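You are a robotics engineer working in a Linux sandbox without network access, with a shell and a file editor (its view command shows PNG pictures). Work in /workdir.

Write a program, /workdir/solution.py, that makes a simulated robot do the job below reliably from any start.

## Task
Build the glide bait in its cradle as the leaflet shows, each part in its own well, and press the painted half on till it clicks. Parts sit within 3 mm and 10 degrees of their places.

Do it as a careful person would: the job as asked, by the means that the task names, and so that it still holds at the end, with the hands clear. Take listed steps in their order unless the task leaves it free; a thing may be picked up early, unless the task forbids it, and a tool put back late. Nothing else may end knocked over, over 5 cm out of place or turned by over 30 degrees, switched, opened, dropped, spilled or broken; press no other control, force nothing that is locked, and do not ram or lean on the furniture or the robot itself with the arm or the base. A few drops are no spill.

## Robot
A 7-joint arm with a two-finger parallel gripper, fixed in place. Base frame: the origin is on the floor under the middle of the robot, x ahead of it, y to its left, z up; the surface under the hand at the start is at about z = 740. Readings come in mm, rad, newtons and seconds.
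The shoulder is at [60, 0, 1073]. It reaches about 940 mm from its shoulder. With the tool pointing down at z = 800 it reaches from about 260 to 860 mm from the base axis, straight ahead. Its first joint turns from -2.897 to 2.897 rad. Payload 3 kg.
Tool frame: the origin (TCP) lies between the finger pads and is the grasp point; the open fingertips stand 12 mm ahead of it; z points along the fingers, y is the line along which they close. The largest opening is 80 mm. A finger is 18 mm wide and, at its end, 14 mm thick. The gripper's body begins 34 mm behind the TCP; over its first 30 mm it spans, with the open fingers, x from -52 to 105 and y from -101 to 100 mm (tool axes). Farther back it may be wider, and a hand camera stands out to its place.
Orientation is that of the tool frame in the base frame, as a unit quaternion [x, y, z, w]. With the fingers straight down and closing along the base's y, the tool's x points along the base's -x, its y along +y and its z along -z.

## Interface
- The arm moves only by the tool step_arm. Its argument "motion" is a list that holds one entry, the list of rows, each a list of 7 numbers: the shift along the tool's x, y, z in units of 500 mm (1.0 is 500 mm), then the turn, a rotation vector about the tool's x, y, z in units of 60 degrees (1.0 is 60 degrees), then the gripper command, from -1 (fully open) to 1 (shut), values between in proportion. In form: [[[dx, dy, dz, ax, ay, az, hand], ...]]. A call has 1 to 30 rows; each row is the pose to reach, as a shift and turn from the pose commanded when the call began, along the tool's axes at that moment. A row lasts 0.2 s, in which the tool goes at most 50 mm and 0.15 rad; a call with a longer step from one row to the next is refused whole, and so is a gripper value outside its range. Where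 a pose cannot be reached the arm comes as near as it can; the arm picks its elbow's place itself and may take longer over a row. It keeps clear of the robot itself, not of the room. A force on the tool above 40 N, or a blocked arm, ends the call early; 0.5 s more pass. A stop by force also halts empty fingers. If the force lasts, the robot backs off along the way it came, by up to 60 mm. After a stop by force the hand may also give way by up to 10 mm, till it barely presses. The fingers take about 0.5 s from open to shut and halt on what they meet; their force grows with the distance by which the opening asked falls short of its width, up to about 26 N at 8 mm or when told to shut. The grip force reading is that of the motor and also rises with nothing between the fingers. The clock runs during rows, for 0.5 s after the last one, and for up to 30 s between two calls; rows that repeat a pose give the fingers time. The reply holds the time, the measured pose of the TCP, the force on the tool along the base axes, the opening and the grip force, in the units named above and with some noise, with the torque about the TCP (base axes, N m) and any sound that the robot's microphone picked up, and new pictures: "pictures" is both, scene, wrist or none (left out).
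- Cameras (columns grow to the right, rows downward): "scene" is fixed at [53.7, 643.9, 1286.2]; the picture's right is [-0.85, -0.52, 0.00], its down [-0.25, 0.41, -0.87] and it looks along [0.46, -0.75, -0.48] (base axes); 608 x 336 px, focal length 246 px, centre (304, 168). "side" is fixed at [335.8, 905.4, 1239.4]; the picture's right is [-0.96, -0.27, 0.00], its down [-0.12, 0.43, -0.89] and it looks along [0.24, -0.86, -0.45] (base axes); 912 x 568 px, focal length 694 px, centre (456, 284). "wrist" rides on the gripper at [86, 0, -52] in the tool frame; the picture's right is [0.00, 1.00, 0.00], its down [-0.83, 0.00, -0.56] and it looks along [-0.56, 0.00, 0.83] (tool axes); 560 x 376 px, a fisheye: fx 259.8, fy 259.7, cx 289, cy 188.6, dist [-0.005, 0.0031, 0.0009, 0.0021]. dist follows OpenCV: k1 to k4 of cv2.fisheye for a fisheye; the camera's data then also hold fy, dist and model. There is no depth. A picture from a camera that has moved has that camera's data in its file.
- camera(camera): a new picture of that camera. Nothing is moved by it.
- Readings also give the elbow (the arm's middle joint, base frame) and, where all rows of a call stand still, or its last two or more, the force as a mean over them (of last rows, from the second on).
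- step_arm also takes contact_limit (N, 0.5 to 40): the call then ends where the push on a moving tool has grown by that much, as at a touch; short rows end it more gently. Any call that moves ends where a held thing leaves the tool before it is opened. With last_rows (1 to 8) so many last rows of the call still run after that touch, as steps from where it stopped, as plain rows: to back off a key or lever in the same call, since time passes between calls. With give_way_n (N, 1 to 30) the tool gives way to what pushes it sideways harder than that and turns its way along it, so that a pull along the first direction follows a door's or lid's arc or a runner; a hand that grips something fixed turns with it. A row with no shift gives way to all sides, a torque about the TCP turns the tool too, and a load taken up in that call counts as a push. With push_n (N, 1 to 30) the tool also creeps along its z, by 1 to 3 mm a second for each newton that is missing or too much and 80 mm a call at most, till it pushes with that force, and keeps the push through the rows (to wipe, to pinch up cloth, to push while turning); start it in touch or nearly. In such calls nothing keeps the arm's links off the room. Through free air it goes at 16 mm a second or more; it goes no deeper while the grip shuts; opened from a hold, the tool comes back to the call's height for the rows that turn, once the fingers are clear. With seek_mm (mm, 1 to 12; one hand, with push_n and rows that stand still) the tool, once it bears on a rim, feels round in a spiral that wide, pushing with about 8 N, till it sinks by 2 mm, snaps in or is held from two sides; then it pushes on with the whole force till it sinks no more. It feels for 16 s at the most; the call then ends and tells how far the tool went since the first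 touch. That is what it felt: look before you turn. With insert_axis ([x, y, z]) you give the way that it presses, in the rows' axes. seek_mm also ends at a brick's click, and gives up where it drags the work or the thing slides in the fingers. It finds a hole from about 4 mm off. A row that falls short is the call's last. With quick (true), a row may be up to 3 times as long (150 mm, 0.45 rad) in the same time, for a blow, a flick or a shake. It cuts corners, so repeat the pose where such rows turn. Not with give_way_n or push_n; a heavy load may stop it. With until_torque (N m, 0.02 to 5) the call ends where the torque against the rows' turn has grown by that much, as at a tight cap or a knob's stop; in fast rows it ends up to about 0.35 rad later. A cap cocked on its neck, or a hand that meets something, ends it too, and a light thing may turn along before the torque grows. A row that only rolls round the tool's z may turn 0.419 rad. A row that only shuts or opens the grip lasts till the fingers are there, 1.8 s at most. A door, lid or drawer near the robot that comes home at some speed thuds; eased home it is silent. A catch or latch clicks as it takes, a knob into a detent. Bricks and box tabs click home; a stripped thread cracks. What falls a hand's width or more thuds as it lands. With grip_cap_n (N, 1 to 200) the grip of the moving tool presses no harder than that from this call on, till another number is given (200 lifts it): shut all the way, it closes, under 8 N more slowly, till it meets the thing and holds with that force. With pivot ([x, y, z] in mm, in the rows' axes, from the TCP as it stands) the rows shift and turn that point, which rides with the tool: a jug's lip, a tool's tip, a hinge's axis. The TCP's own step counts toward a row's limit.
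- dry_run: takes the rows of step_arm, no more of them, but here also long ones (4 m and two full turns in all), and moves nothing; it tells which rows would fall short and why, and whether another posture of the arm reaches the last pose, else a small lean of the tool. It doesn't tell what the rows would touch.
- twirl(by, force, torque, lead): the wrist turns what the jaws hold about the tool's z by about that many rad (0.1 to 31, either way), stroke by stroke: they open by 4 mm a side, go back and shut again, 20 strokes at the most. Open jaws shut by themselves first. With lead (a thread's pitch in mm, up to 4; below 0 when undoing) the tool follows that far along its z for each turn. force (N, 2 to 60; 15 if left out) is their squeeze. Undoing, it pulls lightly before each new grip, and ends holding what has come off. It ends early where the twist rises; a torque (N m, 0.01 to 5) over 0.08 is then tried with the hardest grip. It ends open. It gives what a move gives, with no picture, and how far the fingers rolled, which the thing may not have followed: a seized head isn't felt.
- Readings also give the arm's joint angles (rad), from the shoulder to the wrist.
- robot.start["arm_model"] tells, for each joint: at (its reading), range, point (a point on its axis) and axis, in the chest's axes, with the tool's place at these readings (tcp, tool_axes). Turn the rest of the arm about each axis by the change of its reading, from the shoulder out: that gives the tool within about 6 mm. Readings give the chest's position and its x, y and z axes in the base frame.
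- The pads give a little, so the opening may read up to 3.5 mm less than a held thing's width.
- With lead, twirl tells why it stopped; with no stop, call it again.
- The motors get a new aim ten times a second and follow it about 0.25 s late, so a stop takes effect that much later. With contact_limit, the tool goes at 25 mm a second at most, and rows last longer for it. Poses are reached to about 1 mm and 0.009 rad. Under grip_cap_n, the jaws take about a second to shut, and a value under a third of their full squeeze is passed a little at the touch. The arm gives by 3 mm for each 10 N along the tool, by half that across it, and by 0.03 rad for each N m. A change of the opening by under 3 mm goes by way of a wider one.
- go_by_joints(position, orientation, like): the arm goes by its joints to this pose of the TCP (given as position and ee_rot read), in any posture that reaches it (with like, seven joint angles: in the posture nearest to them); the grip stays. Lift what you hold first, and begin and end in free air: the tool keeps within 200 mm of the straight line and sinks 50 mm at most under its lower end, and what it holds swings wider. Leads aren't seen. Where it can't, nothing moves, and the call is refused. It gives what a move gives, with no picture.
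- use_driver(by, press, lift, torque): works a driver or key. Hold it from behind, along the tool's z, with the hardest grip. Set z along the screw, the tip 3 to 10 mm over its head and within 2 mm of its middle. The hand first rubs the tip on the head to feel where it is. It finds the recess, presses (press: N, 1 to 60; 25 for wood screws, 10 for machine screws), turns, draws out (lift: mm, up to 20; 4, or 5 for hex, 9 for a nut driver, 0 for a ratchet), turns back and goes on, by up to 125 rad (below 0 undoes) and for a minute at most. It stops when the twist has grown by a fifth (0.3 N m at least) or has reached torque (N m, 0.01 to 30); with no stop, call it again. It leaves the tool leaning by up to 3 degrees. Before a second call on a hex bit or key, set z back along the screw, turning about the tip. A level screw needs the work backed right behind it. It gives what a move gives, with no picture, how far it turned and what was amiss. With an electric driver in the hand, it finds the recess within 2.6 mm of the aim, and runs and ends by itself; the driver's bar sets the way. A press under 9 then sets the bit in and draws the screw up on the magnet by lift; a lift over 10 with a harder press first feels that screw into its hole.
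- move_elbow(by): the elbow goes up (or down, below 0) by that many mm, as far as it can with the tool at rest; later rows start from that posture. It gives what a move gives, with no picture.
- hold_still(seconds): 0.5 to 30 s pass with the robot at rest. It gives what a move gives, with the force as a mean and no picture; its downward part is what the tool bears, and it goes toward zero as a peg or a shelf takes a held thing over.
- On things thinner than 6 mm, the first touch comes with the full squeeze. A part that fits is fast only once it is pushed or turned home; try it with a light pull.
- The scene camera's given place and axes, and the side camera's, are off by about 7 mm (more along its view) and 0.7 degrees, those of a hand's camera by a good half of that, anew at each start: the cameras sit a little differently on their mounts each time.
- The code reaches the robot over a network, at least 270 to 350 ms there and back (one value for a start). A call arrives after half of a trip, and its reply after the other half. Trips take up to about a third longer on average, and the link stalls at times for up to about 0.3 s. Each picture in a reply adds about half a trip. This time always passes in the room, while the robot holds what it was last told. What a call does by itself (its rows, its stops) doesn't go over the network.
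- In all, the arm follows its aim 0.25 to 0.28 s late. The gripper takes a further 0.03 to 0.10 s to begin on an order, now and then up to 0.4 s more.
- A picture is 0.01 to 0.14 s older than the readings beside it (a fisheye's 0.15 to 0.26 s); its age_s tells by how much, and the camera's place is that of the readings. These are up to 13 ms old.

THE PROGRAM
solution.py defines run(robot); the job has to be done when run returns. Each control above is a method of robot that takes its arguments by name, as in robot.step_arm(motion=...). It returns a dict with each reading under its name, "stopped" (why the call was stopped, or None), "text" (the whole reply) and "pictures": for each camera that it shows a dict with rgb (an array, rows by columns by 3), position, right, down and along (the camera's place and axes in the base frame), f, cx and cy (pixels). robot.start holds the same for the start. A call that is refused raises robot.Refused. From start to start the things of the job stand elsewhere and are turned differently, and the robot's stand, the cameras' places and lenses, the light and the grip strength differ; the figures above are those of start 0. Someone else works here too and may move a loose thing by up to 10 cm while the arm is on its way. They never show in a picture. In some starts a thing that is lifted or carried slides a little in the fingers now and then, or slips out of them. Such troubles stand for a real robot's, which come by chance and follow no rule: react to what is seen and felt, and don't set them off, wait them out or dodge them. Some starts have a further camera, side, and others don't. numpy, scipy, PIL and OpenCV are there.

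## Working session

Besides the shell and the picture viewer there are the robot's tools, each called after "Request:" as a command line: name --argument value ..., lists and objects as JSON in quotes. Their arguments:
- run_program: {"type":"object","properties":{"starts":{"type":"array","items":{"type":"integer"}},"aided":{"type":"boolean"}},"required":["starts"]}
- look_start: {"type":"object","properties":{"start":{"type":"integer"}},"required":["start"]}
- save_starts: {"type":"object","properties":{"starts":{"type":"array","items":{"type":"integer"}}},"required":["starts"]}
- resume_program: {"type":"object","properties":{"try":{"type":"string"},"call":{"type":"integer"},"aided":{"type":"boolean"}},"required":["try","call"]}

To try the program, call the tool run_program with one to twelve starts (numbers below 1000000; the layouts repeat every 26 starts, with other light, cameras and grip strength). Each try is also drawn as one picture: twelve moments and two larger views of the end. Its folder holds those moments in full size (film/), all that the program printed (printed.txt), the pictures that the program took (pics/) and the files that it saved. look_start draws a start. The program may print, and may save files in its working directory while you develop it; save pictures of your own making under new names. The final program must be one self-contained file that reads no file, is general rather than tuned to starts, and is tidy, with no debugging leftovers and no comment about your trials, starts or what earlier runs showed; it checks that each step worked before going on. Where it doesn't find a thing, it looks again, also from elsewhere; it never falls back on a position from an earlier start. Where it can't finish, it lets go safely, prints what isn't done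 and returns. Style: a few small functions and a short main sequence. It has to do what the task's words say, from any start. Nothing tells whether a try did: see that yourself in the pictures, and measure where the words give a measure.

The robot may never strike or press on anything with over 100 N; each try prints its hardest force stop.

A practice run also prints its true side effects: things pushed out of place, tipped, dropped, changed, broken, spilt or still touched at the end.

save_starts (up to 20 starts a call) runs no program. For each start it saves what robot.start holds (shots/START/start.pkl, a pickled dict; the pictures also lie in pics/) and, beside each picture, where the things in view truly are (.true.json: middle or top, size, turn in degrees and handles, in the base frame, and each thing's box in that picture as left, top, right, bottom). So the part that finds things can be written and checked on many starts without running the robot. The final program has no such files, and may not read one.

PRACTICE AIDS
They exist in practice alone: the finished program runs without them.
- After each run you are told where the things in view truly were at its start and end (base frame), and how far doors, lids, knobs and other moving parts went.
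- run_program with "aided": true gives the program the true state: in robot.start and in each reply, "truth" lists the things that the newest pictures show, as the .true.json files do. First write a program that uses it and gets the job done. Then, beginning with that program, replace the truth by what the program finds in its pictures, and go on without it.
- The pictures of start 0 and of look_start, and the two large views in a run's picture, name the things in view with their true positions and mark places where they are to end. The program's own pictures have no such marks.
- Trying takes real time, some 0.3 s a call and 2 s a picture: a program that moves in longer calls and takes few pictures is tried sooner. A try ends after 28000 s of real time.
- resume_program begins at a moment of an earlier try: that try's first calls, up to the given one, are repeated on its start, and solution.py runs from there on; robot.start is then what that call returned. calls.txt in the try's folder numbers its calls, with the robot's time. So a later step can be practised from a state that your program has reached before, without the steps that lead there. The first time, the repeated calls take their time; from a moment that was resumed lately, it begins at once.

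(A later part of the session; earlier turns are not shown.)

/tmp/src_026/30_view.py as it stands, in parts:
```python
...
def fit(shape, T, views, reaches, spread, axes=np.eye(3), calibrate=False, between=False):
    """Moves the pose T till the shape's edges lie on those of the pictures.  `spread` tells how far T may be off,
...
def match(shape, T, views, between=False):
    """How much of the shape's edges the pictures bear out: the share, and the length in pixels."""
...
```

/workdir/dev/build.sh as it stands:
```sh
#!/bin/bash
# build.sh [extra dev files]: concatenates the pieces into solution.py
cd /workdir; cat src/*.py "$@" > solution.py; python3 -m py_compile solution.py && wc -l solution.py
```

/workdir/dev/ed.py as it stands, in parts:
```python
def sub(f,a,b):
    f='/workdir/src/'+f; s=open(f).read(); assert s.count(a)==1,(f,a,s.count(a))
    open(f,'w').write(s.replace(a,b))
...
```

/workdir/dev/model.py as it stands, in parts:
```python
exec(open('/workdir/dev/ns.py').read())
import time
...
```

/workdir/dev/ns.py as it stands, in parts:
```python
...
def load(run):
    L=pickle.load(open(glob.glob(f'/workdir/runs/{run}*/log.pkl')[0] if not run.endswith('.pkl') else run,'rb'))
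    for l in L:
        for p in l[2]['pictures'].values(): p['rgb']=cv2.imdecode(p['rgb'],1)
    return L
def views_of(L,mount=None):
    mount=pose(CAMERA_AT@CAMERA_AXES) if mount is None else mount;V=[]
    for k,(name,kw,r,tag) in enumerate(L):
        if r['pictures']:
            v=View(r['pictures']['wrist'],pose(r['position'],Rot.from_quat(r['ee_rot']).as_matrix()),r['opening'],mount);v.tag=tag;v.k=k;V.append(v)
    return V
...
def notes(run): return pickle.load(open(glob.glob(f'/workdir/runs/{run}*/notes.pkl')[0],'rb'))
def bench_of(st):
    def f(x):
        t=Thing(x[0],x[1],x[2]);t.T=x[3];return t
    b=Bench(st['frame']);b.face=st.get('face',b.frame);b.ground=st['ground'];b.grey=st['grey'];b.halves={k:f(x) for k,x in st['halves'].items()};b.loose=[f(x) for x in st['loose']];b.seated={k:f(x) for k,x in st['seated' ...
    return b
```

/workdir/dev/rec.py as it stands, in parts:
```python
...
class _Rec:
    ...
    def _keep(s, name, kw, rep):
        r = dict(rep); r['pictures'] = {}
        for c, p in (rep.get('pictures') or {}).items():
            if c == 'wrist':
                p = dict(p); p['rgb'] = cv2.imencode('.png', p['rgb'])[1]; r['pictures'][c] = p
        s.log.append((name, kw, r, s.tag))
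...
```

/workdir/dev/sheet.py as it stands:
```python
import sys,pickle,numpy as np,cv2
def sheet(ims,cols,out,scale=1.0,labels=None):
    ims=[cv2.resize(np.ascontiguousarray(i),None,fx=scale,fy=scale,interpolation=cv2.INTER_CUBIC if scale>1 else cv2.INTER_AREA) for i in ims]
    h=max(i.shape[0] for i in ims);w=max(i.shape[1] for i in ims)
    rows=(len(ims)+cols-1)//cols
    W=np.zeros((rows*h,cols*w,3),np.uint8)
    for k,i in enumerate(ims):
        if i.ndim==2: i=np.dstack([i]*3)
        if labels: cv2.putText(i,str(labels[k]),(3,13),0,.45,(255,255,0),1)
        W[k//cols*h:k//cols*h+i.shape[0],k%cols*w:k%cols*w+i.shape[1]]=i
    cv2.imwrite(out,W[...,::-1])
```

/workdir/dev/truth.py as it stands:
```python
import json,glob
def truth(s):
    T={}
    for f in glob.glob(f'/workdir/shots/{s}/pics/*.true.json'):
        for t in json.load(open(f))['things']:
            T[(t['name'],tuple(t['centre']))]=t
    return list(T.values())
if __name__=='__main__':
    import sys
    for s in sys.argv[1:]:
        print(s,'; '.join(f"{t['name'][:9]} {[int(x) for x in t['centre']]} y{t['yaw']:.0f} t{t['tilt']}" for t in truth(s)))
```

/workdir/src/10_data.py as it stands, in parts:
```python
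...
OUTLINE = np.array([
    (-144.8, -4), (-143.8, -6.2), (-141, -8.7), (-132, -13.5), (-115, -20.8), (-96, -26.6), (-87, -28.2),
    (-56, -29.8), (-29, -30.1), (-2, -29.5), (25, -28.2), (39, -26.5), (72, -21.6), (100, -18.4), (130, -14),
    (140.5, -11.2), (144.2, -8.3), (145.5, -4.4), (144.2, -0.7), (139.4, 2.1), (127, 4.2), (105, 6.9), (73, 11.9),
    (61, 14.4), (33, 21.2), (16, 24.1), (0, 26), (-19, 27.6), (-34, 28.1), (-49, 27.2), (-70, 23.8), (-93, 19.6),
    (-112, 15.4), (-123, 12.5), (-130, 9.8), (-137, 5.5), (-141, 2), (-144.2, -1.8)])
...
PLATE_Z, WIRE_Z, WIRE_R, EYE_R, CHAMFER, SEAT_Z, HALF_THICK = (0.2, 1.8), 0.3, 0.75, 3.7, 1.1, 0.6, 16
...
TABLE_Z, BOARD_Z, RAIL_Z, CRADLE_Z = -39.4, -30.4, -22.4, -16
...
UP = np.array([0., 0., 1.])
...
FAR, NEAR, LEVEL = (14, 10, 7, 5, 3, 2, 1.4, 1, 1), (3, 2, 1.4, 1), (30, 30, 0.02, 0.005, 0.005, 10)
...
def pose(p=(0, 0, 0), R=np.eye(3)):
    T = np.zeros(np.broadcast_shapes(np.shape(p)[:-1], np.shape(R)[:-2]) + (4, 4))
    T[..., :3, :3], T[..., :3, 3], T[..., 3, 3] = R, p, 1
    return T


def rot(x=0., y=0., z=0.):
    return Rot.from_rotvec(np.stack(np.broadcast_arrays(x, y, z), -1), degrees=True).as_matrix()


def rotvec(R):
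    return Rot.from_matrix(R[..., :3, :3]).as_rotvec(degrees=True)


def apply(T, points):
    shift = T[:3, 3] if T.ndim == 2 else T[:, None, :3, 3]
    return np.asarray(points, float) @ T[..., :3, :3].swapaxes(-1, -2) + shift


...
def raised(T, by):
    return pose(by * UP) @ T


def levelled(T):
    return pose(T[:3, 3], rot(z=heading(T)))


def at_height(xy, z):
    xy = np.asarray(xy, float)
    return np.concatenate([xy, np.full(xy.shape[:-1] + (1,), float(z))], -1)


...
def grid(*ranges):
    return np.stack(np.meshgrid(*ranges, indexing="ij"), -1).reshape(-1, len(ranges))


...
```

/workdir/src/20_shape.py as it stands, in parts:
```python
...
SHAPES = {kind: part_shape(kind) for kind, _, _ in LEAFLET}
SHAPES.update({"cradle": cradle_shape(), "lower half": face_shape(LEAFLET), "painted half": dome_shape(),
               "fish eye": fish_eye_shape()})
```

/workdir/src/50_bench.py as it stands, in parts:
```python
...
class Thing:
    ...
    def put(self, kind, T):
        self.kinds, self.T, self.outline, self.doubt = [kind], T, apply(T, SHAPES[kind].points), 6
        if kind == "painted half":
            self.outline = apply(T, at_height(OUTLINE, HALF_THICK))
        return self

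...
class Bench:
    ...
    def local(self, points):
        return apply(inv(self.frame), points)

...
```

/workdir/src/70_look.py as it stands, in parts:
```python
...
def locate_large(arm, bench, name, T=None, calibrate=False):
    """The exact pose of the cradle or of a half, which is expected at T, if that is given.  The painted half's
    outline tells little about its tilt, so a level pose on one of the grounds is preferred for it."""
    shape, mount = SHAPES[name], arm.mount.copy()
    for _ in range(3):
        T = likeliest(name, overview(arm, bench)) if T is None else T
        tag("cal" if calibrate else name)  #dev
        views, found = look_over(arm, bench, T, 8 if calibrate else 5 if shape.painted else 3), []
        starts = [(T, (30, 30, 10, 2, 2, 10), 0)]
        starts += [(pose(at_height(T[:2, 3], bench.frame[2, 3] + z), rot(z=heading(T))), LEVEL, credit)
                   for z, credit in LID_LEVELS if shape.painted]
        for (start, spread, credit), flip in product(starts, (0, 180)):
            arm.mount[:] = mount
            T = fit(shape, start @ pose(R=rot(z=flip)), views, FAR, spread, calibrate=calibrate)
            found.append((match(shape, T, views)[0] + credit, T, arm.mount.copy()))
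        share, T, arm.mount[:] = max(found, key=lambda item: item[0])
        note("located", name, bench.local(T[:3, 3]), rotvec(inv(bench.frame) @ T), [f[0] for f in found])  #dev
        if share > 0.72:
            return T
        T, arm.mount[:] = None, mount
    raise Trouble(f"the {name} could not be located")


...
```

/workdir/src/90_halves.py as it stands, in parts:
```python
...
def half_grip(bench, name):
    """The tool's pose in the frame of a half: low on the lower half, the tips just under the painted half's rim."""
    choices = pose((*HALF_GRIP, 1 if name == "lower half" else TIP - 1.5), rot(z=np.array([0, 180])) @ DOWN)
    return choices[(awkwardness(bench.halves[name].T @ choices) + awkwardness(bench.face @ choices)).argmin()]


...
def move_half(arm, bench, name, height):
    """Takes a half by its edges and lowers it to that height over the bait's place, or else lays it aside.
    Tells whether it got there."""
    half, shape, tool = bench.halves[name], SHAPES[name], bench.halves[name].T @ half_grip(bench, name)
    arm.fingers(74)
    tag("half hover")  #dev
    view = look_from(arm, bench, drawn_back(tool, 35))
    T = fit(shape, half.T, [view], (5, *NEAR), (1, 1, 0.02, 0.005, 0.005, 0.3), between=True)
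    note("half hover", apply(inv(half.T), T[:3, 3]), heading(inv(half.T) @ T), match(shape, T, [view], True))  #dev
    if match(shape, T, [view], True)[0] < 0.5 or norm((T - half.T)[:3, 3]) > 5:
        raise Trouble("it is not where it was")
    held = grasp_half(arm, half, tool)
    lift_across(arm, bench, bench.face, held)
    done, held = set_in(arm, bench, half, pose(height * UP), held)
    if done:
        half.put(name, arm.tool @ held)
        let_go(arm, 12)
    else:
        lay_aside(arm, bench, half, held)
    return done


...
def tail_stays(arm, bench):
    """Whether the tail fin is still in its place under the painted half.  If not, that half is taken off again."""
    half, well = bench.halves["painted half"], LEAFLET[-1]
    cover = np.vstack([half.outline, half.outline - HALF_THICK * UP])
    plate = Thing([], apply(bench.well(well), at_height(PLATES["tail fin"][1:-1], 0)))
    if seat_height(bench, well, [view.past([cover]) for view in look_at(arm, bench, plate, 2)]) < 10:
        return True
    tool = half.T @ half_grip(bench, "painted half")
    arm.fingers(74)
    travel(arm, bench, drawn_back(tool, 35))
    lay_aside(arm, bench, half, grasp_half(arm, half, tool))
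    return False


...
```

```bash
cd /workdir; cat > /tmp/h3.py <<'E'
exec(open('/workdir/dev/ns.py').read())
sh=SHAPES['painted half'];ey=SHAPES['fish eye']
for run in ('029_start74','029_start61'):
    N,S=notes(run);b=bench_of(S[0]);V=views_of(load(run),S[0]['mount'])
    for n in N:
        if n[2]=='located' and 'painted' in n[1]:
            W=[v for v in V if v.tag=='painted half' and v.k<=n[0]][-5:];E=[v for v in V if v.tag=='look at' and n[0]<v.k<=n[0]+4]
            import re;a=[float(x) for x in re.findall(r'-?\d+\.\d*',n[1].split('half')[1])[:6]]
            T=b.frame@pose(a[:3],rot(z=a[5]));out=''
            for T0,sp in ((pose(at_height(T[:2,3],b.frame[2,3]+(RAIL_Z if a[2]<-5 else .6)),T[:3,:3]),LEVEL),(T,(30,30,10,.005,2,10)),(T,(30,30,10,2,2,10))):
                F=fit(sh,T0,W,FAR,sp);out+=' | %.2f %s %s'%(match(sh,F,W)[0],b.local(F[:3,3]).round(1),rotvec(inv(levelled(F))@F).round(1)[:2])
                if E:
                    G=max([fit(ey,F@pose(s),E,(5,*NEAR),(5,5,5,.005,.005,.005)) for s in grid([0],[0],[-6,0,6])],key=lambda G:match(ey,G,E)[0]);out+=' e%s'%(inv(F)@G)[:3,3].round(1)
            print(n[0],re.sub(' +',' ',out))
E
python3 /tmp/h3.py; for s in 66 67 69 71 72 73; do awk '/located painted/{n++} n==1' runs/026_start$s/notes.txt | tac | awk '/ plan /{exit} 1' | tac | grep seat | awk '{printf "%s:%s %s/%s; ", $1,substr($4,1,3),$(NF-1),$NF}'; echo; done
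```

```text
34  | 0.66 [-81.9 202.5 -22.4] [-0. -0.] | 0.78 [-79.3 203.5 -26.7] [ 0. -3.1] | 0.83 [-80.2 201.8 -23.3] [-6.8 -3.2]
114  | 0.65 [-80.1 202.6 -22.4] [-0. -0.] e[-0.7 1.2 -6.7] | 0.79 [-80.1 202.3 -23.7] [-0. -4.1] e[ 0.2 -1.1 3.3] | 0.85 [-80.1 201.7 -23.4] [-5.7 -3.7] e[ 0. -1.9 2.1]
127  | 0.57 [-82.3 172.8 -22.4] [ 0. -0.] e[-1.3 0.2 -6.3] | 0.74 [-82.6 173.1 -25.4] [-0. -2.] e[-0.5 0. 0.9] | 0.77 [-82.7 172.7 -26.2] [-5.4 -1.9] e[-0.4 -1.1 1.6]
140  | 0.52 [-84.2 163.2 -22.4] [-0. -0.] e[-1.2 0.2 -6.3] | 0.72 [-83.9 163.3 -25.2] [-0. -2.4] e[-0.9 -0.3 1.5] | 0.75 [-84.1 163. -26. ] [-5.4 -2.1] e[-0.8 -1.5 2. ]
153  | 0.60 [-83.5 163.1 -22.4] [-0. -0.] e[-1.6 -0.1 -6.4] | 0.75 [-84.8 162.4 -22.8] [-0. -3.5] e[ 0.2 -0.3 1.3] | 0.78 [-84.6 162.2 -23.3] [-5.1 -3.3] e[-0.1 -1.7 1.5]
201  | 0.74 [ 0.9 103.2 -22.4] [-0. -0.] e[-0.6 0.4 0.3] | 0.75 [ -0.1 103.2 -21.8] [ 0. -0.5] e[ 0.5 -0.3 0.8] | 0.77 [ -0.2 103. -22.9] [-5. -0.5] e[ 0.6 -1.4 1.9]
226  | 0.87 [ 0.3 -0.3 0.6] [ 0. -0.] e[-1. 0.4 -0.1] | 0.90 [-0. -0.5 -0.6] [-0. -0.6] e[-0.4 0.7 2.3] | 0.90 [-0.2 -0.6 -0.9] [-1.9 -0.6] e[-0.2 0.2 2.7]
33  | 0.73 [ -4.8 194.8 -22.4] [-0. -0.] | 0.81 [ -1.8 196.3 -27.1] [-0. -0.4] | 0.81 [ -1.8 196.1 -26.9] [-2. -0.4]
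117  | 0.75 [ -3.5 194.7 -22.4] [-0. -0.] e[ 2.9 -1.1 0.5] | 0.84 [ -1. 196.4 -26.9] [ 0. -0.6] e[ 0.6 -2.8 6.3] | 0.84 [ -1.1 196.1 -26.5] [-1.5 -0.9] e[ 0.8 -3.3 6.4]
131  | 0.76 [ -2.5 189.9 -22.4] [-0. -0.] e[ 1.6 -0.9 0.4] | 0.81 [ -1. 191.3 -26.7] [ 0. -1.] e[ 0.4 -2.5 6.7] | 0.79 [ -1.4 190.5 -25.5] [-2.7 -1.5] e[ 0.9 -3.4 6.7]
177  | 0.68 [ -0.2 106.6 -22.4] [-0. -0.] e[ 2.2 -1.7 0.6] | 0.77 [ 1.5 107.4 -25.8] [0. 0.3] e[ 0.4 -1.4 3.4] | 0.78 [ 0.9 106.9 -25.7] [-5.8 0.1] e[ 1.1 -3. 3.6]
202  | 0.89 [-0.2 -0.8 0.6] [-0. -0.] e[-0.5 0.6 -0.1] | 0.89 [-0.5 -0.9 -0.4] [-0. -0.5] e[-0. 0.9 1.9] | 0.89 [-0.6 -1. -0.4] [-1.4 -0.5] e[0. 0.5 1.9]
327:tai 0.91/0.71; 331:wei 4.26/0.84; 331:wei 4.33/0.84; 333:wei 0.53/0.71; 333:wei 0.20/0.74; 333:wei 0.12/0.72; 333:wei 0.25/0.71; 333:rat 1.00/0.76; 333:rat 0.99/0.72; 333:rat 0.36/0.70; 333:dow 5.02/0.87; 333:dow 5.08/0.88; 335:dow 0.83/0.76; 335:dow 0.47/0.67; 335:han 0.55/0.53; 335:han 0.25/0.55; 335:tie 1.38/0.67; 335:gre 0.90/0.73; 335:yel 0.74/0.70; 335:red -0.53/0.75; 335:tai 0.33/0.84; 
300:tai 1.57/0.80; 304:wei 2.52/0.76; 304:wei 0.36/0.71; 304:wei 0.42/0.71; 304:wei 0.41/0.71; 304:rat 1.01/0.72; 304:rat 1.11/0.76; 304:rat 0.72/0.74; 304:dow 4.15/0.84; 304:dow 4.11/0.84; 306:dow 0.49/0.77; 306:dow 1.17/0.73; 306:han 0.57/0.64; 306:han 0.48/0.61; 306:tie 1.61/0.74; 306:gre 1.06/0.71; 306:yel 1.62/0.76; 306:red 0.23/0.79; 306:tai 1.32/0.85; 
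318:tai 4.80/0.80; 329:tai 2.78/0.84; 340:tai 0.25/0.83; 344:wei 0.95/0.82; 344:wei 0.20/0.74; 344:wei -0.02/0.71; 344:wei 0.05/0.71; 344:rat 1.22/0.75; 344:rat 0.33/0.71; 344:rat 0.38/0.68; 344:dow 4.86/0.87; 344:dow 3.17/0.88; 346:dow 0.58/0.75; 346:dow 0.52/0.68; 346:han 0.61/0.55; 346:han 0.73/0.55; 346:tie 2.85/0.66; 346:tie 1.60/0.67; 346:gre 0.92/0.71; 346:yel 0.52/0.72; 346:red 0.10/0.76; 346:tai -0.15/0.83; 
407:tai 4.84/0.77; 418:tai 2.07/0.87; 422:wei 1.07/0.74; 422:wei 0.69/0.76; 422:wei 0.65/0.75; 422:wei 0.62/0.70; 422:rat 1.06/0.81; 422:rat 0.88/0.74; 422:rat 1.46/0.75; 422:dow 0.72/0.84; 422:dow 1.04/0.75; 422:han 0.98/0.61; 422:han 0.90/0.62; 422:tie 0.95/0.69; 422:gre 1.16/0.74; 422:yel 1.63/0.74; 422:red 0.90/0.84; 422:tai 2.40/0.86; 
311:tai 7.07/0.84; 322:tai 0.69/0.87; 326:wei 3.61/0.85; 326:wei 3.64/0.85; 328:wei 0.36/0.79; 328:wei 0.33/0.74; 328:wei 0.34/0.75; 328:wei 0.37/0.73; 328:rat 0.76/0.75; 328:rat 0.77/0.74; 328:rat 0.64/0.71; 328:dow 5.01/0.87; 328:dow 5.15/0.88; 330:dow 0.48/0.80; 330:dow 1.09/0.66; 330:han 0.85/0.56; 330:han 0.58/0.56; 330:tie 3.05/0.75; 330:tie 3.28/0.75; 332:tie 0.18/0.71; 332:gre 1.11/0.74; 332:yel 1.75/0.75; 332:red -0.03/0.78; 332:tai 0.12/0.86; 
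416:tai 2.31/0.80; 421:wei 3.36/0.84; 421:wei 1.91/0.84; 421:wei 0.17/0.76; 421:wei 0.23/0.74; 421:wei 0.09/0.72; 421:rat 0.85/0.76; 421:rat 0.66/0.73; 421:rat 0.18/0.71; 421:dow 4.97/0.90; 421:dow 4.97/0.90; 423:dow 0.56/0.77; 423:dow 0.41/0.68; 423:han 0.71/0.58; 423:han 1.46/0.56; 423:tie 1.95/0.66; 423:gre 0.75/0.71; 423:yel 0.93/0.72; 423:red -0.55/0.77; 423:tai 2.52/0.87; 
```

```bash
cd /workdir; for s in 74 61; do grep " face " runs/029_start$s/notes.txt | tail -2; done; python3 - <<'E'
exec(open('/workdir/dev/ed.py').read())
sub('70_look.py','''        starts = [(T, (30, 30, 10, 2, 2, 10), 0)]
''','''        starts = [(levelled(T), (30, 30, 10, 0.005 if shape.painted else 2, 2, 10), 0)]
''')
sub('90_halves.py','''        half.put(name, arm.tool @ held)
''','''        half.put(name, raised(bench.face, height))
''')
sub('90_halves.py','half.outline - HALF_THICK * UP])','apply(bench.face, at_height(OUTLINE, 0))])')
E
dev/build.sh dev/rec.py
```

```text
185 t599 face [-0.51 -0.39  0.06] 0.41 (0.99 2183.76)
196 t629 face [ 0.22 -0.36  0.06] 0.58 (0.98 943.88)
161 t503 face [-0.8  -0.85  0.04] 0.57 (0.97 2166.07)
172 t533 face [ 0.63 -0.89  0.04] 0.61 (0.99 863.43)
1823 solution.py
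```

```bash
cd /workdir; sed -i "s/cv2.imencode('.png', p\['rgb'\])/cv2.imencode('.jpg', p['rgb'], [cv2.IMWRITE_JPEG_QUALITY, 96, cv2.IMWRITE_JPEG_SAMPLING_FACTOR, cv2.IMWRITE_JPEG_SAMPLING_FACTOR_444])/" dev/rec.py; python3 -c "
import cv2,numpy as np;print(len(cv2.imencode('.jpg',cv2.imread('start0/pics/000_wrist.png'),[cv2.IMWRITE_JPEG_QUALITY, 96, cv2.IMWRITE_JPEG_SAMPLING_FACTOR, cv2.IMWRITE_JPEG_SAMPLING_FACTOR_444])[1]))"; dev/build.sh dev/rec.py; grep -c jpg solution.py
```

```text
103972
1823 solution.py
1
```

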